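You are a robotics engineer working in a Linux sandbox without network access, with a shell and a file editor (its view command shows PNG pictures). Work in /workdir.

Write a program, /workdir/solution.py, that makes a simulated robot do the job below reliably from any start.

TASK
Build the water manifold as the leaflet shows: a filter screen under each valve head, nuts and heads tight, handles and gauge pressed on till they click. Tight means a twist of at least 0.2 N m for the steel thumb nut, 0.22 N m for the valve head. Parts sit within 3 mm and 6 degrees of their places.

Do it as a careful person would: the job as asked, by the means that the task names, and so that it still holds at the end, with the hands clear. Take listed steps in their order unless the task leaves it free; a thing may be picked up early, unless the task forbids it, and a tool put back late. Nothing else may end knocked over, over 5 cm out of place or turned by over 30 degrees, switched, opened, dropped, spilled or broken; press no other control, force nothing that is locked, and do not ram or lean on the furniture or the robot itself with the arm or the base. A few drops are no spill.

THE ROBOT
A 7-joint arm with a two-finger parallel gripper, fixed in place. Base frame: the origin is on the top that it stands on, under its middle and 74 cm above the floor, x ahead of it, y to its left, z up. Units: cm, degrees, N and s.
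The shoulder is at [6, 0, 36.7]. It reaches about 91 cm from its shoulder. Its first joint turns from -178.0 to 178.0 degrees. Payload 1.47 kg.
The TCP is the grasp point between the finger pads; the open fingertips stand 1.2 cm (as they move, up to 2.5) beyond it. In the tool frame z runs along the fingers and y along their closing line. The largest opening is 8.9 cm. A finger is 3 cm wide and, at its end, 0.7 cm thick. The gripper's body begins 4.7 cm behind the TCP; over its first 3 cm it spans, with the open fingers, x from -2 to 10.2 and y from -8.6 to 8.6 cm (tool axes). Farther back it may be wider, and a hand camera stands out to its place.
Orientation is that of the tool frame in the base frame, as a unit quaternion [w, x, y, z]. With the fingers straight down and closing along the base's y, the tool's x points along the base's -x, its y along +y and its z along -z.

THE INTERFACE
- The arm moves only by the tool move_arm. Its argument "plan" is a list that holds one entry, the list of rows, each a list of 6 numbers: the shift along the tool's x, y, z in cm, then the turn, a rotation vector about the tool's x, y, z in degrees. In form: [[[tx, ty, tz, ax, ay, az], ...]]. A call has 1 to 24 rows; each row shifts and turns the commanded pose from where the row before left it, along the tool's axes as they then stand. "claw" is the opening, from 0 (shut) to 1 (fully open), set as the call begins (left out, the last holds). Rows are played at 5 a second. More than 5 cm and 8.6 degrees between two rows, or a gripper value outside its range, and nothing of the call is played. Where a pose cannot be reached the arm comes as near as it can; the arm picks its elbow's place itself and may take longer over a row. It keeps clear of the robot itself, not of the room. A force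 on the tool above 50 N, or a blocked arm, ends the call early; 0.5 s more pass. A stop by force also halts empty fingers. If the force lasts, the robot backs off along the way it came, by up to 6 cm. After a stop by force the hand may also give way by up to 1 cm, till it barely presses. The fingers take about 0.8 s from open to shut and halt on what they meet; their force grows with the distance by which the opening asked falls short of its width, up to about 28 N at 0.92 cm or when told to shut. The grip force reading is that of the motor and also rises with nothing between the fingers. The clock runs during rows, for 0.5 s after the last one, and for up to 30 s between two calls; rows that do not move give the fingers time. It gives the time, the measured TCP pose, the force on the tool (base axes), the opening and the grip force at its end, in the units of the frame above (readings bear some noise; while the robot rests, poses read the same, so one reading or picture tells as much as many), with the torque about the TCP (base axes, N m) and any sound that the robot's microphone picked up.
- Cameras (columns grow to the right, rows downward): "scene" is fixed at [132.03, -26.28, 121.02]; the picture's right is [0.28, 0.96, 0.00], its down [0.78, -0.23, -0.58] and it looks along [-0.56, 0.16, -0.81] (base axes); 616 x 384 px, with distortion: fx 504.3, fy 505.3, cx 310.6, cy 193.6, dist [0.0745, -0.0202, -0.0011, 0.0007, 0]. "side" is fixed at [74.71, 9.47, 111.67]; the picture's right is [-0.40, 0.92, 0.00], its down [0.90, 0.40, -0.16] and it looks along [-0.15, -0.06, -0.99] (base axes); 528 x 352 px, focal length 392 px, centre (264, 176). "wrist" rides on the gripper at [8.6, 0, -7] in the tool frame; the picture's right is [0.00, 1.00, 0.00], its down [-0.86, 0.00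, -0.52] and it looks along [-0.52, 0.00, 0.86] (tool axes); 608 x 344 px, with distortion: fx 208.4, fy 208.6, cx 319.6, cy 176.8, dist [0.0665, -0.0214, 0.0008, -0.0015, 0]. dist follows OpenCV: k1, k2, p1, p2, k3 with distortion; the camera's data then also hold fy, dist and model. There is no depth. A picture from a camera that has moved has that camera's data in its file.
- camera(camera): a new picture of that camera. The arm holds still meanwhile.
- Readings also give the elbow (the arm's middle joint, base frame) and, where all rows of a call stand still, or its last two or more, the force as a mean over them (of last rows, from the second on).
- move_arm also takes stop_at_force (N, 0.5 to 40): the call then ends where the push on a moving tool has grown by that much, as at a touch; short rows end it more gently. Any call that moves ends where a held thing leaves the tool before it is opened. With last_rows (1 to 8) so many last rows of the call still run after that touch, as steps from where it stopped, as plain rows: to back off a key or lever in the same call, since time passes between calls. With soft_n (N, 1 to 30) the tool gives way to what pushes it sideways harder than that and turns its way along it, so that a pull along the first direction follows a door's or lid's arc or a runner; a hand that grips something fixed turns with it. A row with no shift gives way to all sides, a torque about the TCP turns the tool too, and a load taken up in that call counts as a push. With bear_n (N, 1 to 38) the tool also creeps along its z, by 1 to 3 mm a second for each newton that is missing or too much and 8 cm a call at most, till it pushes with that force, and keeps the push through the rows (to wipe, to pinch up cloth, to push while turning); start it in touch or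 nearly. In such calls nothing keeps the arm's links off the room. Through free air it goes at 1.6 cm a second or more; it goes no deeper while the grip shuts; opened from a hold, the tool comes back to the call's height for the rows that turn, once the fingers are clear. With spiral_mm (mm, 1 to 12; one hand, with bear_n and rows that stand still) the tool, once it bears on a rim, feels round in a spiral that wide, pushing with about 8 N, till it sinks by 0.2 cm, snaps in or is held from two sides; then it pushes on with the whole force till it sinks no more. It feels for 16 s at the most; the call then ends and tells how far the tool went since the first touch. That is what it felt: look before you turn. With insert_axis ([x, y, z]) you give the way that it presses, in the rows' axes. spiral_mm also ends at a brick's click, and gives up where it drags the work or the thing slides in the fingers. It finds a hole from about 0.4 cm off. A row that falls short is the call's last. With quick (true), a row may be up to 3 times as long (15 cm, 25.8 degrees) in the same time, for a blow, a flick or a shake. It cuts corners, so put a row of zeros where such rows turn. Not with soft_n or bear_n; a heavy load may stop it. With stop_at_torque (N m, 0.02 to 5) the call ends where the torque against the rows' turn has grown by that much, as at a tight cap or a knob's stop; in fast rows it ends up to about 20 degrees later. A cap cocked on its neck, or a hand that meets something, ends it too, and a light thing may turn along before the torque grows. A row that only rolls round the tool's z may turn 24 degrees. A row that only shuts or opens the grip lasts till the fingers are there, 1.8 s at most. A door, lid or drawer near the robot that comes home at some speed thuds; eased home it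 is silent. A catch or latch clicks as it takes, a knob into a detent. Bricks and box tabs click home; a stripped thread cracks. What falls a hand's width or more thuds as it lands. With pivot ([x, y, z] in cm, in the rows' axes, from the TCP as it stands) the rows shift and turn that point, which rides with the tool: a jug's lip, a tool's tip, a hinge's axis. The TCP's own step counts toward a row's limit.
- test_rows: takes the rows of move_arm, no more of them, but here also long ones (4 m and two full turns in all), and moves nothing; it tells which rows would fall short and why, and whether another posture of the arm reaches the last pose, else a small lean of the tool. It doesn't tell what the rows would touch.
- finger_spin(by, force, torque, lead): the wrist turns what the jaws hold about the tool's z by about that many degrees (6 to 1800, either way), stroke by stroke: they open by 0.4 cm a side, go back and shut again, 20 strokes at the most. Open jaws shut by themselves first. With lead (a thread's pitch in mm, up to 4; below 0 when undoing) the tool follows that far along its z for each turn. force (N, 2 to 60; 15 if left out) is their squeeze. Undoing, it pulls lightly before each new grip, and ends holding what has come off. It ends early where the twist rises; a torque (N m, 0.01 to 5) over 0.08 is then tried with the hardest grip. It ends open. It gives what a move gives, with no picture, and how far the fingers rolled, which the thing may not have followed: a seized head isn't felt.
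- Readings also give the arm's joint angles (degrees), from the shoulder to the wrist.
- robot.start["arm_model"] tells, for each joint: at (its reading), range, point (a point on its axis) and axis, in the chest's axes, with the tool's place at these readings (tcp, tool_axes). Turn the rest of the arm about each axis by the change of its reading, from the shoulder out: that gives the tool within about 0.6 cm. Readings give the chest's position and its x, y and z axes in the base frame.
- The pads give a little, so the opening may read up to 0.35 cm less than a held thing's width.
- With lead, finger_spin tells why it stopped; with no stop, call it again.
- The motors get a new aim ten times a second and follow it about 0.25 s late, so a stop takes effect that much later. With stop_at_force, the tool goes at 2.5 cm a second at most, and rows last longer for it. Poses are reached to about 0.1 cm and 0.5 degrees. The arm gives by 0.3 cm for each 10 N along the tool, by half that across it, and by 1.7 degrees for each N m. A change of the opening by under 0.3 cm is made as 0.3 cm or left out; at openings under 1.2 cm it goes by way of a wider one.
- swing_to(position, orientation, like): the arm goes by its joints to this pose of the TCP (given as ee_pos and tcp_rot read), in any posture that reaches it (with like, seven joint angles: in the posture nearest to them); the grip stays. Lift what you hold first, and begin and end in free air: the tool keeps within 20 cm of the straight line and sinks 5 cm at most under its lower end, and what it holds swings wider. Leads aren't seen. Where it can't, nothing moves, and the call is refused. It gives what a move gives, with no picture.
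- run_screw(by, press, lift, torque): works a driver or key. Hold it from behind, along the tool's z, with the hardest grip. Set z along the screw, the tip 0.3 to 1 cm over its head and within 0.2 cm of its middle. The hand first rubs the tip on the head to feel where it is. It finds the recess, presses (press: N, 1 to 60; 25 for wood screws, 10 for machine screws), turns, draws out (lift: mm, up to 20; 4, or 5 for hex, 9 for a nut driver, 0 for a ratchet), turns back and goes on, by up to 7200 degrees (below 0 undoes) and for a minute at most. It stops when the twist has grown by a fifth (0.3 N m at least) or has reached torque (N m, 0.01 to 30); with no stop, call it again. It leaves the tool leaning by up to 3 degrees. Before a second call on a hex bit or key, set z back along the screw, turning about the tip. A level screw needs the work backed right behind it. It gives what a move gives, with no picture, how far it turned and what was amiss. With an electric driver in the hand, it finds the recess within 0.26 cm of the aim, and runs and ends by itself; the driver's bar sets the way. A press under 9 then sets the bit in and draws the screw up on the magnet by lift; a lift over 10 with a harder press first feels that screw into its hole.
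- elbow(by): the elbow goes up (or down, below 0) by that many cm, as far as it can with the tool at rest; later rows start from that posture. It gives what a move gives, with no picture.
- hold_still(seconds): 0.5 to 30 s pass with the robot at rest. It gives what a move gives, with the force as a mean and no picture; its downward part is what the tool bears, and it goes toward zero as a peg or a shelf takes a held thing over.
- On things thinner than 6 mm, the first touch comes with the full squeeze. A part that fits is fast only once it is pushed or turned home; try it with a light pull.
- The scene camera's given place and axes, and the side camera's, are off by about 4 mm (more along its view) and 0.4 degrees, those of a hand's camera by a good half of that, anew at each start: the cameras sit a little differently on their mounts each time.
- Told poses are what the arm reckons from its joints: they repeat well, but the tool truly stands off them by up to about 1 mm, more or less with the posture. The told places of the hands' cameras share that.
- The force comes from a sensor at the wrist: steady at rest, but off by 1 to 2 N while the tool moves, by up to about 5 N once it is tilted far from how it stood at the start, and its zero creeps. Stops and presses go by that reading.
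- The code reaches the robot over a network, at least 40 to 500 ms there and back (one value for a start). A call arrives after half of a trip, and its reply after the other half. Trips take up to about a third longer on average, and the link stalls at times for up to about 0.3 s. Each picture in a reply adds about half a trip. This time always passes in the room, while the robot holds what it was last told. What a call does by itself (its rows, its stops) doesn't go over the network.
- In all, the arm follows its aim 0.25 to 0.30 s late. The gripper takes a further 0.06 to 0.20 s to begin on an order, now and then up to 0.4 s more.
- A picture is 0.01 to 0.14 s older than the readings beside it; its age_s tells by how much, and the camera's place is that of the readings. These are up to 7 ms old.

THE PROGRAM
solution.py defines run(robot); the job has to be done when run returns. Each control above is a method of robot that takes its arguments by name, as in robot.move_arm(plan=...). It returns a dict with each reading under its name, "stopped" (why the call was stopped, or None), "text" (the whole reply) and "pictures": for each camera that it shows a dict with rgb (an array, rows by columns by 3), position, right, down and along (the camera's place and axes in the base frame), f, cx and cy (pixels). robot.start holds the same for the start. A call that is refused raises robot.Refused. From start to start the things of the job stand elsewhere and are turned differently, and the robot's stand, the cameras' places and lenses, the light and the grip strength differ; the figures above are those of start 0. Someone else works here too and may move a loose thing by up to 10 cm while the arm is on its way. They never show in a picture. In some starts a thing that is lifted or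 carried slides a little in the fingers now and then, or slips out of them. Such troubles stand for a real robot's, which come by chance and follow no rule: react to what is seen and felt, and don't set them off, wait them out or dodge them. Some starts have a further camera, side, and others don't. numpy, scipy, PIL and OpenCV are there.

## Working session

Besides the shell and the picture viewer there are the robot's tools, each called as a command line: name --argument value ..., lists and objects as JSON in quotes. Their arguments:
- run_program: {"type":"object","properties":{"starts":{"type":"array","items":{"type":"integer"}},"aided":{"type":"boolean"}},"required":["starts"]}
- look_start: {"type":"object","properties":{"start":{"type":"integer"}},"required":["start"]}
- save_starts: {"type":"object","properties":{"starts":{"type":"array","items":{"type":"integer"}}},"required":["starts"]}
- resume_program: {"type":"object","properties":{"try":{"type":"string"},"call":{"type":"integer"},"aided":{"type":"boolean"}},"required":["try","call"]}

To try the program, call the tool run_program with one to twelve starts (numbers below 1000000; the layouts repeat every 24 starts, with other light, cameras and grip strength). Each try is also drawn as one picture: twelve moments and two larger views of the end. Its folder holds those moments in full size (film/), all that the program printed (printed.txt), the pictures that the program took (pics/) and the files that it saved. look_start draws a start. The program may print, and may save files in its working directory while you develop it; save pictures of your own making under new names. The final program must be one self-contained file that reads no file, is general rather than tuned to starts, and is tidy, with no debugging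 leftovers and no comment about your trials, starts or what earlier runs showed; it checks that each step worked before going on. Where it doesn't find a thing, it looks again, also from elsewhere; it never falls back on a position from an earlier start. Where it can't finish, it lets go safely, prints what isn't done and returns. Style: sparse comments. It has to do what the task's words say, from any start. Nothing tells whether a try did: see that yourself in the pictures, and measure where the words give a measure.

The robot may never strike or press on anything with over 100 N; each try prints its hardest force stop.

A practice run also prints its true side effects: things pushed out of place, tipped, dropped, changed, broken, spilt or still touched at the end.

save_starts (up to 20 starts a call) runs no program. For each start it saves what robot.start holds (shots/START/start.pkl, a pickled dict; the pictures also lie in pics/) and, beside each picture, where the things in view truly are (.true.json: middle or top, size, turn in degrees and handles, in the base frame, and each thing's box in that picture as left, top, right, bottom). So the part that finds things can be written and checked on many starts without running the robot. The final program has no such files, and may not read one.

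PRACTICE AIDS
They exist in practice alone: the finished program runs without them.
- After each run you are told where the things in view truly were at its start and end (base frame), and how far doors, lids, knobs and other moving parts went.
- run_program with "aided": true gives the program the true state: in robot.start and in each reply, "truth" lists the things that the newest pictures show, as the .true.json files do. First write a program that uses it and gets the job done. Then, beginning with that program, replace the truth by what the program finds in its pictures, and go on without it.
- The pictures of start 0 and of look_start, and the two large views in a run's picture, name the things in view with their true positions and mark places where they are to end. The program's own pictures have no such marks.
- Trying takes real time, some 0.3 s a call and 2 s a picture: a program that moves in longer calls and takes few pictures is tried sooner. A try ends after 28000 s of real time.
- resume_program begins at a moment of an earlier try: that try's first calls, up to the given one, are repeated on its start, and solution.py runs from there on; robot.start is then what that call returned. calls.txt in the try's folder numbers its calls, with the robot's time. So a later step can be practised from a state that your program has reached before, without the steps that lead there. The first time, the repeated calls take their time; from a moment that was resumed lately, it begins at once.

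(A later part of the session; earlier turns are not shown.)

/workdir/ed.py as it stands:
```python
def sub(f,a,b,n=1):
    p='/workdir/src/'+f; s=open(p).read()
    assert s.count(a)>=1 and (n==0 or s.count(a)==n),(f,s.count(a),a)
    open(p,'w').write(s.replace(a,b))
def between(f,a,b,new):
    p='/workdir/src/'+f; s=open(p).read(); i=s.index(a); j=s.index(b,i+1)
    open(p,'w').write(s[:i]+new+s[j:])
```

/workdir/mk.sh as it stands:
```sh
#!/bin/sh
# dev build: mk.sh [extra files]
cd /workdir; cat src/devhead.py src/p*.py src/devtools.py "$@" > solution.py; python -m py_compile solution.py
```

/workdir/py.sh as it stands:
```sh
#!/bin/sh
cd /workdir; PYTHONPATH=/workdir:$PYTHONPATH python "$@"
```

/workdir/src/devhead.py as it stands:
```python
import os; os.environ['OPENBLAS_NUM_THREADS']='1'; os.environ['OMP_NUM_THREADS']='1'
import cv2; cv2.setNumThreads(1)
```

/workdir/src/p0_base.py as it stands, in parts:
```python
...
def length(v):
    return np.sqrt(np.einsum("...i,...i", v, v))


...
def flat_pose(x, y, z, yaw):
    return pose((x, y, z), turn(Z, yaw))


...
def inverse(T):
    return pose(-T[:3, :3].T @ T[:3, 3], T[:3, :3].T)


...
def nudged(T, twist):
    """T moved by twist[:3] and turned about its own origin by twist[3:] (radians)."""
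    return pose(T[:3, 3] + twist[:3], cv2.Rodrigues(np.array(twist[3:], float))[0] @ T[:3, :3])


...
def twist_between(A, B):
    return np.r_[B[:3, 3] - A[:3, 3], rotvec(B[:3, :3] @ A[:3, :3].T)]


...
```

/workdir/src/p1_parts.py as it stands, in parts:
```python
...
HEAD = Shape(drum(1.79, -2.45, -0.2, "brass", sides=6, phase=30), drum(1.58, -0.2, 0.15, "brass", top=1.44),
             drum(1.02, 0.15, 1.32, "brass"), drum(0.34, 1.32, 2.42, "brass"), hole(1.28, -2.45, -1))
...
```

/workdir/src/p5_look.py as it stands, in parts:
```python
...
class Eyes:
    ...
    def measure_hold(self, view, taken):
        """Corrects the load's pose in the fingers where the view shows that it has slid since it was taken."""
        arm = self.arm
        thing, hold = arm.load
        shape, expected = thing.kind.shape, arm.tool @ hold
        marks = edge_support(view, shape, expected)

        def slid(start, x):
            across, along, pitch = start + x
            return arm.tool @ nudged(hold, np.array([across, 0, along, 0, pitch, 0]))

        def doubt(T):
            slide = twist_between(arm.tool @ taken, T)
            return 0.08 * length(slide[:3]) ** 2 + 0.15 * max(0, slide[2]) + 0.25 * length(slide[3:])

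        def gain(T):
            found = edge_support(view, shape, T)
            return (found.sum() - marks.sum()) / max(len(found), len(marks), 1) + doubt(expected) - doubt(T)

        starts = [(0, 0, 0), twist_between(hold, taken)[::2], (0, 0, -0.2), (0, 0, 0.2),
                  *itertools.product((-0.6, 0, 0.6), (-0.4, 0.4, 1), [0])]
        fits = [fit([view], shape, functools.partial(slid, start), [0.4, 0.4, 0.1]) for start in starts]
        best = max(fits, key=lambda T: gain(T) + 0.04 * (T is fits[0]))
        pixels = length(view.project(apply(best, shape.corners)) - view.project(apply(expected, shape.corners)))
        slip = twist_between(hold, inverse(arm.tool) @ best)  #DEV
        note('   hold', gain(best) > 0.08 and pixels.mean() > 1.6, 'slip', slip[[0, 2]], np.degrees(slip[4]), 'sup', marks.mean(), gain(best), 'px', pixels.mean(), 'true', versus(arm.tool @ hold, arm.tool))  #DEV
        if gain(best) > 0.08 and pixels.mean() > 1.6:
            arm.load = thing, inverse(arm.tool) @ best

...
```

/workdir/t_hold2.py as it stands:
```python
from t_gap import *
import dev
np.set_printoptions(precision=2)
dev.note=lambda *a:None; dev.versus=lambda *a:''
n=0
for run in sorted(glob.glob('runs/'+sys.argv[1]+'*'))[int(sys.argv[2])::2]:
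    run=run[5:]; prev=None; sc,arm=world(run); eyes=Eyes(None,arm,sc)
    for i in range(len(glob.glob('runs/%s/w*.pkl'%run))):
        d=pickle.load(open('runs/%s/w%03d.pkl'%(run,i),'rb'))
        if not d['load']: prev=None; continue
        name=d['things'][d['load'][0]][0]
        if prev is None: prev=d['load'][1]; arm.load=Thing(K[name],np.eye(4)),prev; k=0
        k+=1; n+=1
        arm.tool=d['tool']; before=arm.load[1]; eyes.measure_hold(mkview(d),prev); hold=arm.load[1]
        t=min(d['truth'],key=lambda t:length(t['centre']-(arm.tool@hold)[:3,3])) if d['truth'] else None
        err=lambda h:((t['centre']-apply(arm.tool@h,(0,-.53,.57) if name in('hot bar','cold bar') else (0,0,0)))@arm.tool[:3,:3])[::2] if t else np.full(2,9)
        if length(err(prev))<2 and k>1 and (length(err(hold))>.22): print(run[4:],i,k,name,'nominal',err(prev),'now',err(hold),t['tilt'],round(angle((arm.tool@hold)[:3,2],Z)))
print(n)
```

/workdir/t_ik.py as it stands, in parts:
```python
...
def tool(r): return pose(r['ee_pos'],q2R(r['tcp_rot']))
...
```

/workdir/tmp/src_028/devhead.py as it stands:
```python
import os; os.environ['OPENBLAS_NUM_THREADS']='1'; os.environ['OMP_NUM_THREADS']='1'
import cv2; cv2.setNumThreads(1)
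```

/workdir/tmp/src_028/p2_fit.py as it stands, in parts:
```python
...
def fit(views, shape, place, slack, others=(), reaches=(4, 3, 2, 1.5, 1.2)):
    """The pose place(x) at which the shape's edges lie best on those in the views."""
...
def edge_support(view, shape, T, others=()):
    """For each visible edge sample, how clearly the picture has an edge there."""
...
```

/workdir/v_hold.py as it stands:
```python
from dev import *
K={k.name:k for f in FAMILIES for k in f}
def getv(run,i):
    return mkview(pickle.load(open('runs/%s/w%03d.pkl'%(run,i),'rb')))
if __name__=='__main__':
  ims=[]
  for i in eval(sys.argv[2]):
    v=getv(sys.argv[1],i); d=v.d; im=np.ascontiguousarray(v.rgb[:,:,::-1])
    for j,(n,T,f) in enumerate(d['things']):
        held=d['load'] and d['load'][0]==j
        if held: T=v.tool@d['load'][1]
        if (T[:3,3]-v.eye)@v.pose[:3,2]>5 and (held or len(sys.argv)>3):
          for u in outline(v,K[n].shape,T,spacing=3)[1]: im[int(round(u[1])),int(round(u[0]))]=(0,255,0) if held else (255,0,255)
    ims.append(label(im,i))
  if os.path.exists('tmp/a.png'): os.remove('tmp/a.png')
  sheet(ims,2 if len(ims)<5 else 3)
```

```bash
cd /workdir && cat > tmp/e.py <<'EOF'
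from ed import *
f='p5_look.py'
sub(f,"""                  *itertools.product((-0.6, 0, 0.6), (-0.4, 0.4, 1), [0])]
""","""                  *itertools.product((-0.6, 0, 0.6), (-0.4, 0.4, 1), [0]), *itertools.product((-1.2, 1.2), (0, 0.7), [0])]
""")
EOF
./py.sh tmp/e.py; ./py.sh t_hold2.py 028_start58 0; grep -B2 "TROUBLE.*slipped" runs/02[89]*/log.txt | sed 's/  */ /g; s/runs.//; s/.log.txt//; s/joints allow.*\] t / /; s/ F \[.*//' | grep -v "^--" | cut -c1-130 | grep -v "lower\|hold"
```

```text
start58 136 3 valve head nominal [-1.34 -0.07] now [-1.34 -0.07] 12 0
start58 137 4 valve head nominal [-1.33 -0.05] now [-1.33 -0.05] 76 88
55
028_start48-152 travel fails 1 15 15  1623.3 B [ 32.89 -13.15 12.22]
028_start48:152 TROUBLE the blue handle slipped out of the fingers t 1623.3 B [ 32.89 -13.15 12.22]
028_start58- 25 shut t 158.2 B [-29.33 1.96 4.37]
028_start58: 25 TROUBLE the cold bar slipped out of the fingers t 159.8 B [-29.31 1.9 9.46]
028_start58- 33 shut t 205.9 B [-29.25 1.98 4.46]
028_start58: 33 TROUBLE the cold bar slipped out of the fingers t 207.5 B [-29.26 1.89 9.51]
028_start58-150 travel fails 1 10 10  1373.3 B [21.42 -3.02 11.91]
028_start58:150 TROUBLE the valve head slipped out of the fingers t 1373.3 B [21.42 -3.02 11.91]
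028_start58-158 shut t 1415.5 B [ 22.28 -13.29 4.37]
028_start58:158 TROUBLE the valve head slipped out of the fingers t 1417.0 B [ 22.3 -13.3 9.42]
028_start58-216 shut t 1902.6 B [21.79 -0.4 4.08]
028_start58:216 TROUBLE the red handle slipped out of the fingers t 1904.2 B [21.78 -0.4 9.07]
028_start69- 33 shut t 216.9 B [-35.28 -14.32 5.21]
028_start69: 33 TROUBLE the clamp bar slipped out of the fingers t 218.3 B [-35.12 -13.93 7.23]
028_start70- 15 shut t 108.6 B [-29.26 9.96 4.36]
028_start70: 15 TROUBLE the hot bar slipped out of the fingers t 110.2 B [-29.26 9.9 9.52]
028_start70- 91 shut t 885.4 B [ 7.35 13.16 4.32]
028_start70: 91 TROUBLE the valve head slipped out of the fingers t 886.8 B [ 7.34 13.18 9.35]
```

```bash
cd /workdir && cat > tmp/s.py <<'EOF'
from t_gap import *
np.set_printoptions(precision=2)
run='028_start58'; h0=getv(run,134).d['load'][1]
for i in (136,137):
    v=getv(run,i); tool=v.d['tool']; m=edge_support(v,HEAD,tool@h0); print(m.mean(),len(m))
    for s in ((-1.2,0,0),(-1.3,0,.2),(-1.3,0,-.2)):
      for yaw in (0,30):
        T=fit([v],HEAD,lambda x:tool@nudged(h0@flat_pose(0,0,0,yaw),np.array([s[0]+x[0],0,s[1]+x[1],0,s[2]+x[2],0])),[.4,.4,.1]); e=edge_support(v,HEAD,T)
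        print(yaw,twist_between(h0,inverse(tool)@T)[::2],e.mean().round(2),len(e))
EOF
./py.sh tmp/s.py
```

```text
0.10385711522000803 405
0 [-1.45  0.12  0.07] 0.3 383
30 [-1.48  0.14  0.06] 0.3 392
0 [-1.51  0.15  0.24] 0.42 354
30 [-1.42  0.03  0.2 ] 0.39 361
0 [-1.29 -0.06 -0.19] 0.2 394
30 [-1.59  0.19 -0.1 ] 0.2 415
0.12126503618014943 406
0 [-1.27 -0.12  0.03] 0.26 382
30 [-1.22 -0.12  0.08] 0.3 390
0 [-1.21 -0.11  0.21] 0.3 370
30 [-1.35 -0.    0.21] 0.36 360
0 [-1.29  0.1  -0.24] 0.19 388
30 [-1.3   0.11 -0.23] 0.2 400
```

```bash
cd /workdir && cat > tmp/e.py <<'EOF'
from ed import *
f='p5_look.py'
between(f,"        starts = [(0, 0, 0), twist_between(hold","        fits = [fit([view], shape, functools.partial(slid",'''        starts = [(0, 0, 0), twist_between(hold, taken)[::2], *itertools.product((-1.2, 0, 1.2), [0], (-0.2, 0.2)),
                  *itertools.product((-0.6, 0, 0.6), (-0.4, 0.4, 1), [0])]
''')
sub(f,"""            return 0.08 * length(slide[:3]) ** 2 + 0.15 * max(0, slide[2]) + 0.25 * length(slide[3:])
""","""            size = 0.08 * length(slide[:3]) ** 2 + 0.15 * max(0, slide[2]) + 0.25 * length(slide[3:])
            return size * min(1, marks.sum() / (0.35 * len(marks) + 1))
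""")
EOF
./py.sh tmp/e.py; (./py.sh t_hold2.py 02[478] 0 > tmp/o0 & ./py.sh t_hold2.py 02[478] 1 > tmp/o1; wait); cat tmp/o0 tmp/o1
```

```text
start1 37 2 clamp bar nominal [0.25 0.01] now [0.25 0.01] 10 0
start20 26 2 cold bar nominal [0.45 0.1 ] now [ 0.01 -0.25] 0 2
start54 103 2 valve head nominal [ 0.07 -0.07] now [ 0.16 -0.26] 0 4
start58 136 3 valve head nominal [-1.34 -0.07] now [ 0.15 -0.21] 12 14
start58 137 4 valve head nominal [-1.33 -0.05] now [ 0.16 -0.18] 76 74
518
530
```

```bash
cd /workdir && ./mk.sh
```

```text
(no output)
```

run_program --starts '[49,53,55,60,61,64,65,66,67,68,105,100]' --aided true

```text
start 49: the program ran to its end; ended at 1581 s after 479 calls; force stops 0; side effects: none; picture: runs/030_start49/film.png
truly, at the start (base frame, cm): manifold bracket middle [47.8, 4.1, 4.5], turned 138.0 degrees; hot water bar middle [62.9, -22.9, 3.4], turned 138.0 degrees; cold water bar middle [68.2, -16.9, 3.4], turned 138.0 degrees; clamp bar middle [80.1, -17.3, 1.9], turned -109.0 degrees; clamp bar middle [88.4, -14.1, 1.9], turned -153.0 degrees; filter screen middle [48.2, 27.2, 2.5], turned -123.0 degrees; filter screen middle [33.8, 26.9, 2.5], turned -61.0 degrees; filter screen middle [35.5, 0.1, 2.5], turned -39.0 degrees; filter screen middle [26.9, 33.0, 2.5], turned 47.0 degrees; steel thumb nut middle [63.8, 5.5, 2.1], turned 31.0 degrees; steel thumb nut middle [45.0, -12.8, 2.1], turned 159.0 degrees; valve head middle [39.4, 31.4, 2.8], turned 36.0 degrees; valve head middle [17.4, 9.5, 1.7], turned -42.0 degrees; valve head middle [33.7, 35.8, 2.8], turned -50.0 degrees; valve head middle [23.2, 46.0, 1.4], turned -170.0 degrees; red valve handle middle [26.5, 12.1, 2.1], turned 110.0 degrees
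truly, at the end (base frame, cm): manifold bracket middle [47.8, 4.0, 4.5], turned 138.0 degrees; hot water bar middle [44.9, 0.8, 4.6], turned 138.0 degrees; cold water bar middle [50.8, 7.3, 4.6], turned 138.0 degrees; clamp bar middle [39.8, 10.5, 6.1], turned 138.0 degrees; clamp bar middle [55.1, -3.2, 6.1], turned -42.0 degrees; filter screen middle [46.3, 10.5, 6.7], turned -172.0 degrees; filter screen middle [48.6, -3.3, 6.7], turned -98.0 degrees; filter screen middle [40.5, 4.0, 6.7], turned -96.0 degrees; filter screen middle [54.6, 3.2, 6.7], turned -101.0 degrees; steel thumb nut middle [39.8, 10.5, 7.7], turned 12.0 degrees; steel thumb nut middle [55.1, -3.2, 7.7], turned 128.0 degrees; valve head middle [40.4, 4.1, 8.2], turned -85.0 degrees; valve head middle [17.3, 9.3, 1.7], turned -41.0 degrees; valve head middle [48.6, -3.3, 8.2], turned -84.0 degrees; valve head middle [46.4, 10.6, 8.2], turned -71.0 degrees; red valve handle middle [26.5, 12.1, 2.1], turned 110.0 degrees
Fitted: hot bar
Fitted: cold bar
Fitted: clamp bar
Fitted: clamp bar
Fitted: thumb nut
Fitted: thumb nut
Fitted: filter screen
Fitted: filter screen
Fitted: filter screen
Fitted: filter screen
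Fitted: valve head
Trying again: the fingers don't get round the valve head
Fitted: valve head
Fitted: valve head
Trying again: the fingers don't get round the valve head
Trying again: the arm didn't get to its place
Trying again: the arm didn't get to its place
Trying again: the arm didn't get to its place
Trying again: the arm didn't get to its place
Trying again: the arm didn't get to its place
Trying again: the arm didn't get to its place
Trying again: the arm didn't get to its place
Trying again: the arm didn't get to its place
Trying again: the arm didn't get to its place
Trying again: the arm didn't get to its place
Trying again: the arm didn't get to its place
Trying again: the arm didn't get to its place
Trying again: the arm didn't get to its place
Stopping: the valve head can't be fitted
Not done: valve head, red handle, red handle, blue handle, blue handle, gauge

start 53: the program ran to its end; ended at 1890 s after 682 calls; force stops 0; side effects: none; picture: runs/030_start53/film.png
truly, at the start (base frame, cm): manifold bracket middle [47.1, -21.4, 4.5], turned 86.0 degrees; hot water bar middle [35.2, -49.9, 3.4], turned 86.0 degrees; cold water bar middle [43.2, -50.4, 3.4], turned 86.0 degrees; clamp bar middle [50.3, -55.7, 1.9], turned 176.0 degrees; clamp bar middle [58.9, -63.5, 1.9], turned -27.0 degrees; filter screen middle [61.0, -24.8, 2.5], turned -48.0 degrees; filter screen middle [50.7, 10.0, 2.5], turned 82.0 degrees; filter screen middle [53.7, -4.9, 2.5], turned 86.0 degrees; filter screen middle [54.7, 12.0, 2.5], turned -159.0 degrees; steel thumb nut middle [62.5, -50.7, 2.1], turned 114.0 degrees; steel thumb nut middle [65.6, -36.8, 1.2], turned 88.0 degrees; valve head middle [58.4, -5.1, 2.8], turned -21.0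 degrees; valve head middle [65.1, -8.1, 2.8], turned -76.0 degrees; valve head middle [69.8, 6.9, 1.6], turned 147.0 degrees; valve head middle [53.8, 18.0, 2.8], turned 52.0 degrees; red valve handle middle [37.4, -2.5, 2.1], turned -108.0 degrees
truly, at the end (base frame, cm): manifold bracket middle [47.0, -21.4, 4.5], turned 86.0 degrees; hot water bar middle [42.6, -21.1, 4.6], turned 86.0 degrees; cold water bar middle [51.4, -21.7, 4.6], turned 86.0 degrees; clamp bar middle [47.1, -11.1, 6.1], turned 87.0 degrees; clamp bar middle [45.9, -31.7, 6.1], turned 86.0 degrees; filter screen middle [42.5, -15.6, 6.7], turned 8.0 degrees; filter screen middle [51.2, -16.1, 6.7], turned 20.0 degrees; filter screen middle [41.8, -26.5, 6.7], turned 15.0 degrees; filter screen middle [50.6, -27.1, 6.7], turned 75.0 degrees; steel thumb nut middle [45.8, -31.6, 7.7], turned 49.0 degrees; steel thumb nut middle [47.2, -11.1, 7.7], turned -154.0 degrees; valve head middle [42.5, -15.5, 8.2], turned -46.0 degrees; valve head middle [41.7, -26.5, 8.2], turned 177.0 degrees; valve head middle [51.3, -16.2, 8.2], turned 134.0 degrees; valve head middle [50.5, -27.1, 8.2], turned -122.0 degrees; red valve handle middle [42.5, -15.5, 10.5], turned -124.0 degrees
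Fitted: hot bar
Trying again: the cold bar isn't where it was
Trying again: the cold bar doesn't sit well in the jaws
Fitted: cold bar
Fitted: clamp bar
Fitted: clamp bar
Fitted: thumb nut
Fitted: thumb nut
Fitted: filter screen
Fitted: filter screen
Fitted: filter screen
Fitted: filter screen
Fitted: valve head
Fitted: valve head
Fitted: valve head
Fitted: valve head
Fitted: red handle
Fitted: red handle
Fitted: blue handle
Fitted: blue handle
Fitted: gauge
The manifold is built.

start 55: the program ran to its end; ended at 1585 s after 527 calls; force stops 0; side effects: none; picture: runs/030_start55/film.png
truly, at the start (base frame, cm): manifold bracket middle [52.7, -11.3, 4.5], turned 131.0 degrees; hot water bar middle [64.2, -39.9, 3.4], turned 131.0 degrees; cold water bar middle [70.3, -34.7, 3.4], turned 131.0 degrees; clamp bar middle [79.1, -33.5, 1.9], turned -139.0 degrees; clamp bar middle [83.2, -27.2, 1.9], turned -140.0 degrees; filter screen middle [38.4, -1.6, 2.5], turned 40.0 degrees; filter screen middle [69.4, 0.8, 0.7], turned 127.0 degrees; filter screen middle [55.0, 6.4, 2.5], turned -64.0 degrees; filter screen middle [33.0, 24.9, 2.5], turned -50.0 degrees; steel thumb nut middle [74.8, -10.3, 2.1], turned -14.0 degrees; steel thumb nut middle [64.6, -4.5, 2.1], turned 66.0 degrees; valve head middle [45.1, 22.7, 2.8], turned -136.0 degrees; valve head middle [38.6, -13.1, 2.8], turned -51.0 degrees; valve head middle [46.3, 9.2, 2.8], turned 108.0 degrees; valve head middle [36.2, 22.0, 2.8], turned -167.0 degrees; red valve handle middle [33.8, -3.1, 2.1], turned 131.0 degrees
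truly, at the end (base frame, cm): manifold bracket middle [52.7, -11.3, 4.5], turned 131.0 degrees; hot water bar middle [49.5, -14.2, 4.6], turned 131.0 degrees; cold water bar middle [56.2, -8.4, 4.6], turned 131.0 degrees; clamp bar middle [59.1, -19.5, 6.1], turned 131.0 degrees; clamp bar middle [45.8, -3.8, 6.1], turned 130.0 degrees; filter screen middle [45.4, -10.3, 6.7], turned 8.0 degrees; steel thumb nut middle [59.1, -19.4, 7.7], turned 17.0 degrees; steel thumb nut middle [45.6, -3.8, 7.7], turned 38.0 degrees; valve head middle [52.2, -4.6, 8.2], turned -147.0 degrees; valve head middle [45.5, -10.4, 8.2], turned -33.0 degrees; valve head middle [52.7, -18.7, 8.2], turned 71.0 degrees; valve head middle [59.3, -13.0, 8.2], turned -154.0 degrees; red valve handle middle [45.5, -10.4, 10.5], turned 120.0 degrees; red valve handle middle [52.7, -18.7, 10.5], turned -80.0 degrees; blue valve handle middle [52.2, -4.6, 10.5], turned -139.0 degrees; blue valve handle middle [59.3, -13.0, 10.5], turned -47.0 degrees
Fitted: hot bar
Fitted: cold bar
Fitted: clamp bar
Fitted: clamp bar
Fitted: thumb nut
Fitted: thumb nut
Fitted: filter screen
Fitted: filter screen
Fitted: filter screen
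Fitted: filter screen
Fitted: valve head
Fitted: valve head
Fitted: valve head
Fitted: valve head
Fitted: red handle
Fitted: red handle
Fitted: blue handle
Fitted: blue handle
Fitted: gauge
The manifold is built.

start 60: the program ran to its end; ended at 1868 s after 604 calls; force stops 0; side effects: none; picture: runs/030_start60/film.png
truly, at the start (base frame, cm): manifold bracket middle [49.3, 3.9, 4.5], turned 129.0 degrees; hot water bar middle [60.0, -25.1, 3.4], turned 129.0 degrees; cold water bar middle [66.2, -20.1, 3.4], turned 129.0 degrees; clamp bar middle [78.4, -22.3, 1.9], turned 25.0 degrees; clamp bar middle [78.9, -16.0, 1.9], turned -141.0 degrees; filter screen middle [32.5, 3.0, 2.5], turned -46.0 degrees; filter screen middle [44.7, 36.9, 2.5], turned -87.0 degrees; filter screen middle [54.9, 29.9, 0.7], turned -49.0 degrees; filter screen middle [29.1, 37.8, 2.5], turned 30.0 degrees; steel thumb nut middle [76.1, -3.8, 2.1], turned -138.0 degrees; steel thumb nut middle [69.4, -3.7, 2.1], turned -57.0 degrees; valve head middle [40.1, 31.4, 2.8], turned -101.0 degrees; valve head middle [45.1, 24.3, 2.8], turned 3.0 degrees; valve head middle [40.1, 18.3, 2.8], turned -139.0 degrees; valve head middle [39.8, 41.8, 2.8], turned 55.0 degrees; red valve handle middle [34.2, 15.6, 2.1], turned 111.0 degrees
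truly, at the end (base frame, cm): manifold bracket middle [49.3, 3.8, 4.5], turned 129.0 degrees; hot water bar middle [45.9, 1.1, 4.6], turned 129.0 degrees; cold water bar middle [52.7, 6.7, 4.6], turned 129.0 degrees; clamp bar middle [55.4, -4.4, 6.1], turned -51.0 degrees; clamp bar middle [42.3, 11.5, 6.1], turned 129.0 degrees; filter screen middle [48.9, -3.5, 6.7], turned 103.0 degrees; steel thumb nut middle [55.4, -4.5, 7.7], turned -108.0 degrees; steel thumb nut middle [42.4, 11.5, 7.7], turned 14.0 degrees; valve head middle [48.9, -3.5, 8.2], turned -156.0 degrees; valve head middle [48.8, 10.6, 8.2], turned -63.0 degrees; valve head middle [42.0, 5.1, 8.2], turned 40.0 degrees; valve head middle [55.7, 2.1, 8.2], turned -156.0 degrees; red valve handle middle [42.0, 5.1, 10.5], turned 99.0 degrees; red valve handle middle [48.9, -3.5, 10.5], turned 84.0 degrees; blue valve handle middle [48.8, 10.6, 10.5], turned -81.0 degrees; blue valve handle middle [55.7, 2.1, 10.5], turned 83.0 degrees
Fitted: hot bar
Fitted: cold bar
Fitted: clamp bar
Fitted: clamp bar
Fitted: thumb nut
Fitted: thumb nut
Fitted: filter screen
Fitted: filter screen
Fitted: filter screen
Fitted: filter screen
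Fitted: valve head
Trying again: the valve head slipped out of the fingers
Fitted: valve head
Fitted: valve head
Trying again: the valve head slipped out of the fingers
Trying again: the valve head slipped out of the fingers
Fitted: valve head
Fitted: red handle
Fitted: red handle
Fitted: blue handle
Fitted: blue handle
Fitted: gauge
The manifold is built.

start 61: the program ran to its end; ended at 1734 s after 536 calls; force stops 0; side effects: none; picture: runs/030_start61/film.png
truly, at the start (base frame, cm): manifold bracket middle [51.1, 6.3, 4.5], turned 140.0 degrees; hot water bar middle [67.0, -20.1, 3.4], turned 140.0 degrees; cold water bar middle [72.2, -14.0, 3.4], turned 140.0 degrees; clamp bar middle [80.6, -11.3, 1.9], turned -130.0 degrees; clamp bar middle [83.8, -7.5, 1.9], turned -130.0 degrees; filter screen middle [44.1, 34.2, 2.5], turned -130.0 degrees; filter screen middle [33.2, 29.6, 2.5], turned -170.0 degrees; filter screen middle [40.2, 25.1, 2.5], turned 130.0 degrees; filter screen middle [17.3, 30.0, 2.5], turned -1.0 degrees; steel thumb nut middle [52.6, -12.2, 2.1], turned 99.0 degrees; steel thumb nut middle [74.7, 8.3, 2.1], turned 174.0 degrees; valve head middle [61.1, 20.2, 2.8], turned 110.0 degrees; valve head middle [39.4, 39.8, 2.5], turned -40.0 degrees; valve head middle [31.8, 49.2, 1.6], turned -118.0 degrees; valve head middle [21.1, 43.4, 1.4], turned 155.0 degrees; red valve handle middle [21.5, 17.0, 2.1], turned 63.0 degrees
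truly, at the end (base frame, cm): manifold bracket middle [51.0, 6.3, 4.5], turned 140.0 degrees; hot water bar middle [48.2, 2.9, 4.6], turned 140.0 degrees; cold water bar middle [53.9, 9.7, 4.6], turned 140.0 degrees; clamp bar middle [42.7, 12.5, 6.1], turned 140.0 degrees; clamp bar middle [58.5, -0.7, 6.1], turned 140.0 degrees; steel thumb nut middle [42.7, 12.5, 7.7], turned 95.0 degrees; steel thumb nut middle [58.5, -0.7, 7.7], turned 80.0 degrees; valve head middle [43.6, 6.1, 8.2], turned 95.0 degrees; valve head middle [52.0, -1.0, 8.2], turned -83.0 degrees; valve head middle [57.7, 5.7, 8.2], turned -24.0 degrees; valve head middle [49.3, 12.8, 8.2], turned 108.0 degrees; red valve handle middle [52.0, -1.0, 10.5], turned 21.0 degrees; red valve handle middle [43.6, 6.1, 10.5], turned -55.0 degrees; blue valve handle middle [49.3, 12.8, 10.5], turned -160.0 degrees; blue valve handle middle [57.7, 5.7, 10.5], turned -25.0 degrees; pressure gauge middle [53.5, 9.2, 7.5], turned 48.0 degrees
Fitted: hot bar
Fitted: cold bar
Fitted: clamp bar
Fitted: clamp bar
Fitted: thumb nut
Fitted: thumb nut
Fitted: filter screen
Fitted: filter screen
Fitted: filter screen
Fitted: filter screen
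Fitted: valve head
Fitted: valve head
Fitted: valve head
Fitted: valve head
Fitted: red handle
Fitted: red handle
Fitted: blue handle
Fitted: blue handle
Fitted: gauge
The manifold is built.

start 64: the program ran to its end; ended at 1955 s after 610 calls; force stops 0; side effects: none; picture: runs/030_start64/film.png
truly, at the start (base frame, cm): manifold bracket middle [50.4, 2.0, 4.5], turned 136.0 degrees; hot water bar middle [64.5, -25.4, 3.4], turned 136.0 degrees; cold water bar middle [70.0, -19.7, 3.4], turned 136.0 degrees; clamp bar middle [78.6, -17.6, 1.9], turned -134.0 degrees; clamp bar middle [83.4, -13.2, 1.9], turned 44.0 degrees; filter screen middle [61.3, 15.5, 2.5], turned 79.0 degrees; filter screen middle [32.0, 28.9, 2.5], turned -154.0 degrees; filter screen middle [37.3, 25.7, 2.5], turned -3.0 degrees; filter screen middle [27.2, 41.4, 1.3], turned -69.0 degrees; steel thumb nut middle [75.1, -3.8, 2.1], turned 90.0 degrees; steel thumb nut middle [59.7, 10.9, 2.1], turned 146.0 degrees; valve head middle [30.4, 3.8, 2.8], turned -161.0 degrees; valve head middle [41.5, 27.9, 2.8], turned -88.0 degrees; valve head middle [33.5, 45.2, 1.7], turned 152.0 degrees; valve head middle [17.3, 26.3, 2.8], turned -106.0 degrees; red valve handle middle [34.4, 11.2, 2.1], turned -134.0 degrees
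truly, at the end (base frame, cm): manifold bracket middle [50.3, 2.0, 4.5], turned 136.0 degrees; hot water bar middle [47.3, -1.1, 4.6], turned 136.0 degrees; cold water bar middle [53.3, 5.2, 4.6], turned 136.0 degrees; clamp bar middle [42.5, 8.8, 6.1], turned 137.0 degrees; clamp bar middle [57.3, -5.5, 6.1], turned -44.0 degrees; steel thumb nut middle [57.4, -5.5, 7.7], turned 115.0 degrees; steel thumb nut middle [42.5, 8.7, 7.7], turned 129.0 degrees; valve head middle [43.0, 2.3, 8.2], turned 34.0 degrees; valve head middle [50.9, -5.3, 8.2], turned -149.0 degrees; valve head middle [56.9, 1.0, 8.2], turned 30.0 degrees; valve head middle [49.0, 8.6, 8.2], turned 108.0 degrees; red valve handle middle [43.0, 2.3, 10.5], turned -164.0 degrees; red valve handle middle [50.9, -5.3, 10.5], turned 91.0 degrees; blue valve handle middle [49.0, 8.6, 10.5], turned -179.0 degrees; blue valve handle middle [56.9, 1.0, 10.5], turned 31.0 degrees; pressure gauge middle [52.9, 4.8, 7.5], turned 67.0 degrees
Fitted: hot bar
Fitted: cold bar
Fitted: clamp bar
Fitted: clamp bar
Fitted: thumb nut
Fitted: thumb nut
Fitted: filter screen
Fitted: filter screen
Fitted: filter screen
Fitted: filter screen
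Fitted: valve head
Fitted: valve head
Fitted: valve head
Fitted: valve head
Fitted: red handle
Fitted: red handle
Fitted: blue handle
Fitted: blue handle
Fitted: gauge
The manifold is built.

start 65: the program ran to its end; ended at 2069 s after 662 calls; force stops 0; side effects: none; picture: runs/030_start65/film.png
truly, at the start (base frame, cm): manifold bracket middle [56.2, 0.2, 4.5], turned 134.0 degrees; hot water bar middle [69.4, -27.7, 3.4], turned 134.0 degrees; cold water bar middle [75.1, -22.2, 3.4], turned 134.0 degrees; clamp bar middle [83.8, -20.4, 1.9], turned -136.0 degrees; clamp bar middle [85.3, -15.1, 1.9], turned -140.0 degrees; filter screen middle [48.0, 21.4, 2.5], turned -113.0 degrees; filter screen middle [45.7, 35.6, 2.5], turned -119.0 degrees; filter screen middle [44.6, 19.7, 2.5], turned 74.0 degrees; filter screen middle [28.4, 33.1, 1.3], turned 123.0 degrees; steel thumb nut middle [84.0, -5.5, 2.1], turned 145.0 degrees; steel thumb nut middle [74.8, -5.5, 2.1], turned 2.0 degrees; valve head middle [45.3, -8.2, 2.8], turned 53.0 degrees; valve head middle [59.4, 21.7, 2.8], turned 150.0 degrees; valve head middle [48.5, 30.0, 2.8], turned 140.0 degrees; valve head middle [40.3, 39.0, 2.8], turned 22.0 degrees; red valve handle middle [39.1, 10.2, 2.1], turned -54.0 degrees
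truly, at the end (base frame, cm): manifold bracket middle [56.2, 0.2, 4.5], turned 134.0 degrees; hot water bar middle [53.1, -2.8, 4.6], turned 134.0 degrees; cold water bar middle [59.4, 3.3, 4.6], turned 134.0 degrees; clamp bar middle [63.1, -7.5, 6.1], turned 134.0 degrees; clamp bar middle [48.7, 7.2, 6.1], turned 134.0 degrees; filter screen middle [48.9, 0.8, 6.7], turned -126.0 degrees; filter screen middle [55.2, 6.9, 6.7], turned -155.0 degrees; filter screen middle [56.5, -7.1, 6.7], turned 128.0 degrees; steel thumb nut middle [63.0, -7.5, 7.7], turned 147.0 degrees; steel thumb nut middle [48.6, 7.2, 7.7], turned 49.0 degrees; valve head middle [48.9, 0.7, 8.2], turned -30.0 degrees; valve head middle [56.5, -7.2, 8.2], turned 158.0 degrees; valve head middle [55.2, 6.9, 8.2], turned -128.0 degrees; valve head middle [62.9, -1.0, 8.2], turned -145.0 degrees; red valve handle middle [48.9, 0.7, 10.5], turned 14.0 degrees; red valve handle middle [56.5, -7.2, 10.5], turned 15.0 degrees
Trying again: the hot bar slipped out of the fingers
Fitted: hot bar
Fitted: cold bar
Fitted: clamp bar
Fitted: clamp bar
Fitted: thumb nut
Fitted: thumb nut
Fitted: filter screen
Fitted: filter screen
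Fitted: filter screen
Fitted: filter screen
Fitted: valve head
Fitted: valve head
Fitted: valve head
Fitted: valve head
Fitted: red handle
Fitted: red handle
Fitted: blue handle
Fitted: blue handle
Fitted: gauge
The manifold is built.

start 66: the program ran to its end; ended at 1727 s after 556 calls; force stops 0; side effects: none; picture: runs/030_start66/film.png
truly, at the start (base frame, cm): manifold bracket middle [34.7, -29.6, 4.5], turned 94.0 degrees; hot water bar middle [26.7, -59.4, 3.4], turned 94.0 degrees; cold water bar middle [34.7, -58.9, 3.4], turned 94.0 degrees; clamp bar middle [40.0, -60.2, 1.9], turned -5.0 degrees; clamp bar middle [51.1, -59.7, 1.9], turned -18.0 degrees; filter screen middle [50.1, 3.1, 2.5], turned 109.0 degrees; filter screen middle [51.6, -30.4, 2.5], turned 21.0 degrees; filter screen middle [43.5, 1.0, 2.5], turned 129.0 degrees; filter screen middle [30.8, 15.5, 1.3], turned -31.0 degrees; steel thumb nut middle [48.9, -48.2, 2.1], turned 60.0 degrees; steel thumb nut middle [49.5, -38.2, 2.1], turned 120.0 degrees; valve head middle [39.3, -9.0, 2.8], turned -87.0 degrees; valve head middle [30.6, -13.0, 2.8], turned 174.0 degrees; valve head middle [21.4, -23.6, 2.8], turned 17.0 degrees; valve head middle [34.0, 11.0, 2.8], turned 83.0 degrees; red valve handle middle [22.1, -7.6, 2.1], turned -57.0 degrees
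truly, at the end (base frame, cm): manifold bracket middle [34.7, -29.7, 4.5], turned 94.0 degrees; hot water bar middle [30.3, -29.9, 4.6], turned 94.0 degrees; cold water bar middle [39.2, -29.3, 4.6], turned 94.0 degrees; clamp bar middle [33.5, -19.4, 6.1], turned 93.0 degrees; clamp bar middle [34.8, -39.9, 6.1], turned -86.0 degrees; filter screen middle [38.9, -34.8, 6.7], turned 17.0 degrees; steel thumb nut middle [34.9, -40.0, 7.7], turned -46.0 degrees; steel thumb nut middle [33.5, -19.4, 7.7], turned 78.0 degrees; valve head middle [38.3, -23.9, 8.2], turned -133.0 degrees; valve head middle [30.1, -35.5, 8.2], turned 107.0 degrees; valve head middle [29.4, -24.5, 8.2], turned -128.0 degrees; valve head middle [39.0, -34.8, 8.2], turned -69.0 degrees; red valve handle middle [29.4, -24.5, 10.5], turned -71.0 degrees; red valve handle middle [30.1, -35.5, 10.5], turned 34.0 degrees; blue valve handle middle [38.3, -23.9, 10.5], turned -162.0 degrees; blue valve handle middle [39.0, -34.8, 10.5], turned 33.0 degrees
Fitted: hot bar
Fitted: cold bar
Fitted: clamp bar
Fitted: clamp bar
Fitted: thumb nut
Fitted: thumb nut
Fitted: filter screen
Fitted: filter screen
Fitted: filter screen
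Fitted: filter screen
Fitted: valve head
Fitted: valve head
Fitted: valve head
Fitted: valve head
Fitted: red handle
Fitted: red handle
Fitted: blue handle
Fitted: blue handle
Fitted: gauge
The manifold is built.

start 67: the program ran to its end; ended at 1806 s after 633 calls; force stops 0; side effects: none; picture: runs/030_start67/film.png
truly, at the start (base frame, cm): manifold bracket middle [48.9, 0.3, 4.5], turned 136.0 degrees; hot water bar middle [63.1, -27.0, 3.4], turned 136.0 degrees; cold water bar middle [68.7, -21.3, 3.4], turned 136.0 degrees; clamp bar middle [77.3, -19.2, 1.9], turned -134.0 degrees; clamp bar middle [84.7, -15.6, 1.9], turned -80.0 degrees; filter screen middle [33.5, 40.5, 1.3], turned 115.0 degrees; filter screen middle [18.1, 7.4, 1.3], turned 101.0 degrees; filter screen middle [50.0, 18.1, 2.5], turned -151.0 degrees; filter screen middle [23.6, 39.4, 0.7], turned -154.0 degrees; steel thumb nut middle [75.8, -1.3, 2.1], turned 46.0 degrees; steel thumb nut middle [68.0, -1.3, 2.1], turned -66.0 degrees; valve head middle [29.2, 21.7, 2.8], turned -45.0 degrees; valve head middle [38.7, 32.3, 2.8], turned -153.0 degrees; valve head middle [45.9, 25.1, 2.8], turned 143.0 degrees; valve head middle [20.4, 33.6, 1.4], turned -8.0 degrees; red valve handle middle [25.3, 3.9, 2.1], turned 41.0 degrees
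truly, at the end (base frame, cm): manifold bracket middle [48.9, 0.3, 4.5], turned 136.0 degrees; hot water bar middle [45.9, -2.8, 4.6], turned 136.0 degrees; cold water bar middle [52.0, 3.5, 4.6], turned 136.0 degrees; clamp bar middle [41.2, 7.0, 6.1], turned 136.0 degrees; clamp bar middle [55.9, -7.2, 6.1], turned -45.0 degrees; filter screen middle [47.7, 6.8, 6.7], turned 118.0 degrees; filter screen middle [55.7, -0.7, 6.7], turned -145.0 degrees; steel thumb nut middle [56.0, -7.2, 7.7], turned -53.0 degrees; steel thumb nut middle [41.1, 7.0, 7.7], turned -65.0 degrees; valve head middle [49.5, -7.0, 8.2], turned -84.0 degrees; valve head middle [47.6, 6.9, 8.2], turned -72.0 degrees; valve head middle [41.5, 0.6, 8.2], turned 94.0 degrees; valve head middle [55.6, -0.7, 8.2], turned -86.0 degrees; red valve handle middle [41.5, 0.6, 10.5], turned 17.0 degrees; red valve handle middle [49.5, -7.0, 10.5], turned -27.0 degrees; blue valve handle middle [47.7, 6.9, 10.5], turned 166.0 degrees
Fitted: hot bar
Fitted: cold bar
Trying again: the clamp bar slipped out of the fingers
Fitted: clamp bar
Fitted: clamp bar
Fitted: thumb nut
Fitted: thumb nut
Fitted: filter screen
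Fitted: filter screen
Fitted: filter screen
Fitted: filter screen
Fitted: valve head
Fitted: valve head
Fitted: valve head
Fitted: valve head
Fitted: red handle
Fitted: red handle
Fitted: blue handle
Fitted: blue handle
Fitted: gauge
The manifold is built.

start 68: the program ran to its end; ended at 1973 s after 630 calls; force stops 0; side effects: none; picture: runs/030_start68/film.png
truly, at the start (base frame, cm): manifold bracket middle [53.7, -1.7, 4.5], turned 132.0 degrees; hot water bar middle [65.9, -30.1, 3.4], turned 132.0 degrees; cold water bar middle [71.9, -24.7, 3.4], turned 132.0 degrees; clamp bar middle [80.6, -23.2, 1.9], turned -138.0 degrees; clamp bar middle [84.3, -19.9, 1.9], turned -138.0 degrees; filter screen middle [36.5, 25.6, 2.5], turned -155.0 degrees; filter screen middle [55.5, 17.7, 2.5], turned -133.0 degrees; filter screen middle [62.1, 8.8, 2.5], turned -153.0 degrees; filter screen middle [20.8, 26.2, 1.3], turned 74.0 degrees; steel thumb nut middle [75.0, -4.8, 2.1], turned 171.0 degrees; steel thumb nut middle [68.3, 6.3, 2.1], turned -147.0 degrees; valve head middle [49.7, 29.6, 2.6], turned -53.0 degrees; valve head middle [44.1, 38.5, 1.4], turned 100.0 degrees; valve head middle [34.8, 19.4, 2.8], turned -67.0 degrees; valve head middle [28.0, 35.4, 1.4], turned 131.0 degrees; red valve handle middle [33.0, 11.7, 2.1], turned -29.0 degrees
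truly, at the end (base frame, cm): manifold bracket middle [53.7, -1.8, 4.5], turned 132.0 degrees; hot water bar middle [50.4, -4.7, 4.6], turned 132.0 degrees; cold water bar middle [57.1, 1.2, 4.6], turned 132.0 degrees; clamp bar middle [60.3, -9.7, 6.1], turned 132.0 degrees; clamp bar middle [46.4, 5.6, 6.1], turned 133.0 degrees; filter screen middle [52.9, 4.9, 6.7], turned 113.0 degrees; steel thumb nut middle [46.4, 5.5, 7.7], turned -131.0 degrees; steel thumb nut middle [60.3, -9.7, 7.7], turned 121.0 degrees; valve head middle [53.7, -9.1, 8.2], turned -151.0 degrees; valve head middle [60.4, -3.2, 8.2], turned -152.0 degrees; valve head middle [46.3, -1.0, 8.2], turned -83.0 degrees; valve head middle [53.0, 4.9, 8.2], turned -9.0 degrees; red valve handle middle [46.3, -1.0, 10.5], turned -48.0 degrees; red valve handle middle [53.7, -9.1, 10.5], turned -122.0 degrees; blue valve handle middle [53.0, 4.9, 10.5], turned -84.0 degrees; blue valve handle middle [60.4, -3.2, 10.5], turned -165.0 degrees
Fitted: hot bar
Fitted: cold bar
Trying again: the fingers don't get round the clamp bar
Fitted: clamp bar
Fitted: clamp bar
Fitted: thumb nut
Fitted: thumb nut
Fitted: filter screen
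Fitted: filter screen
Fitted: filter screen
Fitted: filter screen
Fitted: valve head
Fitted: valve head
Trying again: the valve head slipped out of the fingers
Fitted: valve head
Trying again: the valve head slipped out of the fingers
Fitted: valve head
Fitted: red handle
Fitted: red handle
Fitted: blue handle
Trying again: the blue handle slipped out of the fingers
Fitted: blue handle
Fitted: gauge
The manifold is built.

start 105: the program ran to its end; ended at 1903 s after 570 calls; force stops 0; side effects: none; picture: runs/030_start105/film.png
truly, at the start (base frame, cm): manifold bracket middle [33.1, -32.4, 4.5], turned 83.0 degrees; hot water bar middle [19.2, -70.5, 3.1], turned 90.0 degrees; cold water bar middle [27.7, -61.1, 3.4], turned 83.0 degrees; clamp bar middle [32.7, -56.6, 1.9], turned -9.0 degrees; clamp bar middle [36.9, -74.5, 1.9], turned -116.0 degrees; filter screen middle [48.0, -40.3, 2.5], turned 41.0 degrees; filter screen middle [48.5, -32.0, 2.5], turned -57.0 degrees; filter screen middle [52.1, -2.5, 2.5], turned -10.0 degrees; filter screen middle [37.8, 13.3, 1.3], turned 108.0 degrees; steel thumb nut middle [44.1, -40.3, 2.1], turned -9.0 degrees; steel thumb nut middle [45.3, -64.1, 2.1], turned -67.0 degrees; valve head middle [51.1, -15.6, 2.8], turned -8.0 degrees; valve head middle [51.5, -9.0, 2.8], turned 177.0 degrees; valve head middle [42.2, -2.0, 2.8], turned 59.0 degrees; valve head middle [35.4, 3.5, 2.8], turned 33.0 degrees; red valve handle middle [32.7, -7.6, 2.1], turned 63.0 degrees
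truly, at the end (base frame, cm): manifold bracket middle [33.2, -32.5, 4.5], turned 83.0 degrees; hot water bar middle [28.9, -31.9, 4.6], turned 83.0 degrees; cold water bar middle [37.6, -33.1, 4.6], turned 83.0 degrees; clamp bar middle [33.9, -22.3, 6.1], turned 83.0 degrees; clamp bar middle [31.4, -42.7, 6.1], turned -96.0 degrees; filter screen middle [37.7, -27.5, 6.7], turned -58.0 degrees; filter screen middle [36.4, -38.5, 6.7], turned 40.0 degrees; steel thumb nut middle [33.9, -22.2, 7.7], turned -28.0 degrees; steel thumb nut middle [31.4, -42.7, 7.7], turned -40.0 degrees; valve head middle [29.0, -26.4, 8.2], turned 161.0 degrees; valve head middle [37.7, -27.6, 8.2], turned 174.0 degrees; valve head middle [27.7, -37.3, 8.2], turned 166.0 degrees; valve head middle [36.4, -38.5, 8.2], turned -22.0 degrees; red valve handle middle [27.7, -37.3, 10.5], turned -50.0 degrees; red valve handle middle [29.0, -26.4, 10.5], turned 146.0 degrees; blue valve handle middle [37.7, -27.6, 10.5], turned 68.0 degrees
Fitted: hot bar
Fitted: cold bar
Fitted: clamp bar
Fitted: clamp bar
Fitted: thumb nut
Fitted: thumb nut
Fitted: filter screen
Fitted: filter screen
Fitted: filter screen
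Fitted: filter screen
Fitted: valve head
Fitted: valve head
Fitted: valve head
Fitted: valve head
Fitted: red handle
Fitted: red handle
Fitted: blue handle
Fitted: blue handle
Fitted: gauge
The manifold is built.

start 100: the program ran to its end; ended at 1770 s after 635 calls; force stops 0; side effects: none; picture: runs/030_start100/film.png
truly, at the start (base frame, cm): manifold bracket middle [45.2, 3.2, 4.5], turned 138.0 degrees; hot water bar middle [60.3, -23.7, 3.4], turned 138.0 degrees; cold water bar middle [67.6, -20.3, 3.4], turned 135.0 degrees; clamp bar middle [74.2, -15.4, 1.9], turned -132.0 degrees; clamp bar middle [81.6, -13.7, 1.9], turned -164.0 degrees; filter screen middle [27.7, 26.2, 2.5], turned 135.0 degrees; filter screen middle [31.7, 13.8, 2.5], turned -121.0 degrees; filter screen middle [36.8, 20.4, 2.5], turned -151.0 degrees; filter screen middle [16.9, 24.4, 2.5], turned -55.0 degrees; steel thumb nut middle [65.3, 11.4, 1.2], turned -52.0 degrees; steel thumb nut middle [65.4, -0.8, 2.1], turned -43.0 degrees; valve head middle [29.3, 41.0, 2.8], turned 113.0 degrees; valve head middle [27.2, 2.1, 2.8], turned -73.0 degrees; valve head middle [37.7, -6.7, 2.8], turned 122.0 degrees; valve head middle [17.4, 33.2, 2.8], turned 21.0 degrees; red valve handle middle [23.3, 6.4, 2.1], turned 154.0 degrees
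truly, at the end (base frame, cm): manifold bracket middle [45.2, 3.2, 4.5], turned 138.0 degrees; hot water bar middle [42.3, -0.1, 4.6], turned 138.0 degrees; cold water bar middle [48.3, 6.5, 4.6], turned 138.0 degrees; clamp bar middle [37.3, 9.7, 6.1], turned -42.0 degrees; clamp bar middle [52.6, -4.1, 6.1], turned -42.0 degrees; filter screen middle [43.8, 9.8, 6.7], turned 114.0 degrees; filter screen middle [37.9, 3.2, 6.7], turned -70.0 degrees; filter screen middle [46.1, -4.2, 6.7], turned -175.0 degrees; filter screen middle [52.0, 2.4, 6.7], turned -61.0 degrees; steel thumb nut middle [52.5, -4.1, 7.7], turned 112.0 degrees; steel thumb nut middle [37.2, 9.7, 7.7], turned 18.0 degrees; valve head middle [52.0, 2.4, 8.2], turned -28.0 degrees; valve head middle [46.0, -4.2, 8.2], turned -25.0 degrees; valve head middle [37.9, 3.2, 8.2], turned -84.0 degrees; valve head middle [43.8, 9.7, 8.2], turned -69.0 degrees; red valve handle middle [37.9, 3.2, 10.5], turned 123.0 degrees
Fitted: hot bar
Fitted: cold bar
Fitted: clamp bar
Fitted: clamp bar
Fitted: thumb nut
Trying again: the thumb nut slipped out of the fingers
Fitted: thumb nut
Fitted: filter screen
Fitted: filter screen
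Fitted: filter screen
Fitted: filter screen
Fitted: valve head
Fitted: valve head
Fitted: valve head
Fitted: valve head
Fitted: red handle
Fitted: red handle
Fitted: blue handle
Fitted: blue handle
Fitted: gauge
The manifold is built.
```

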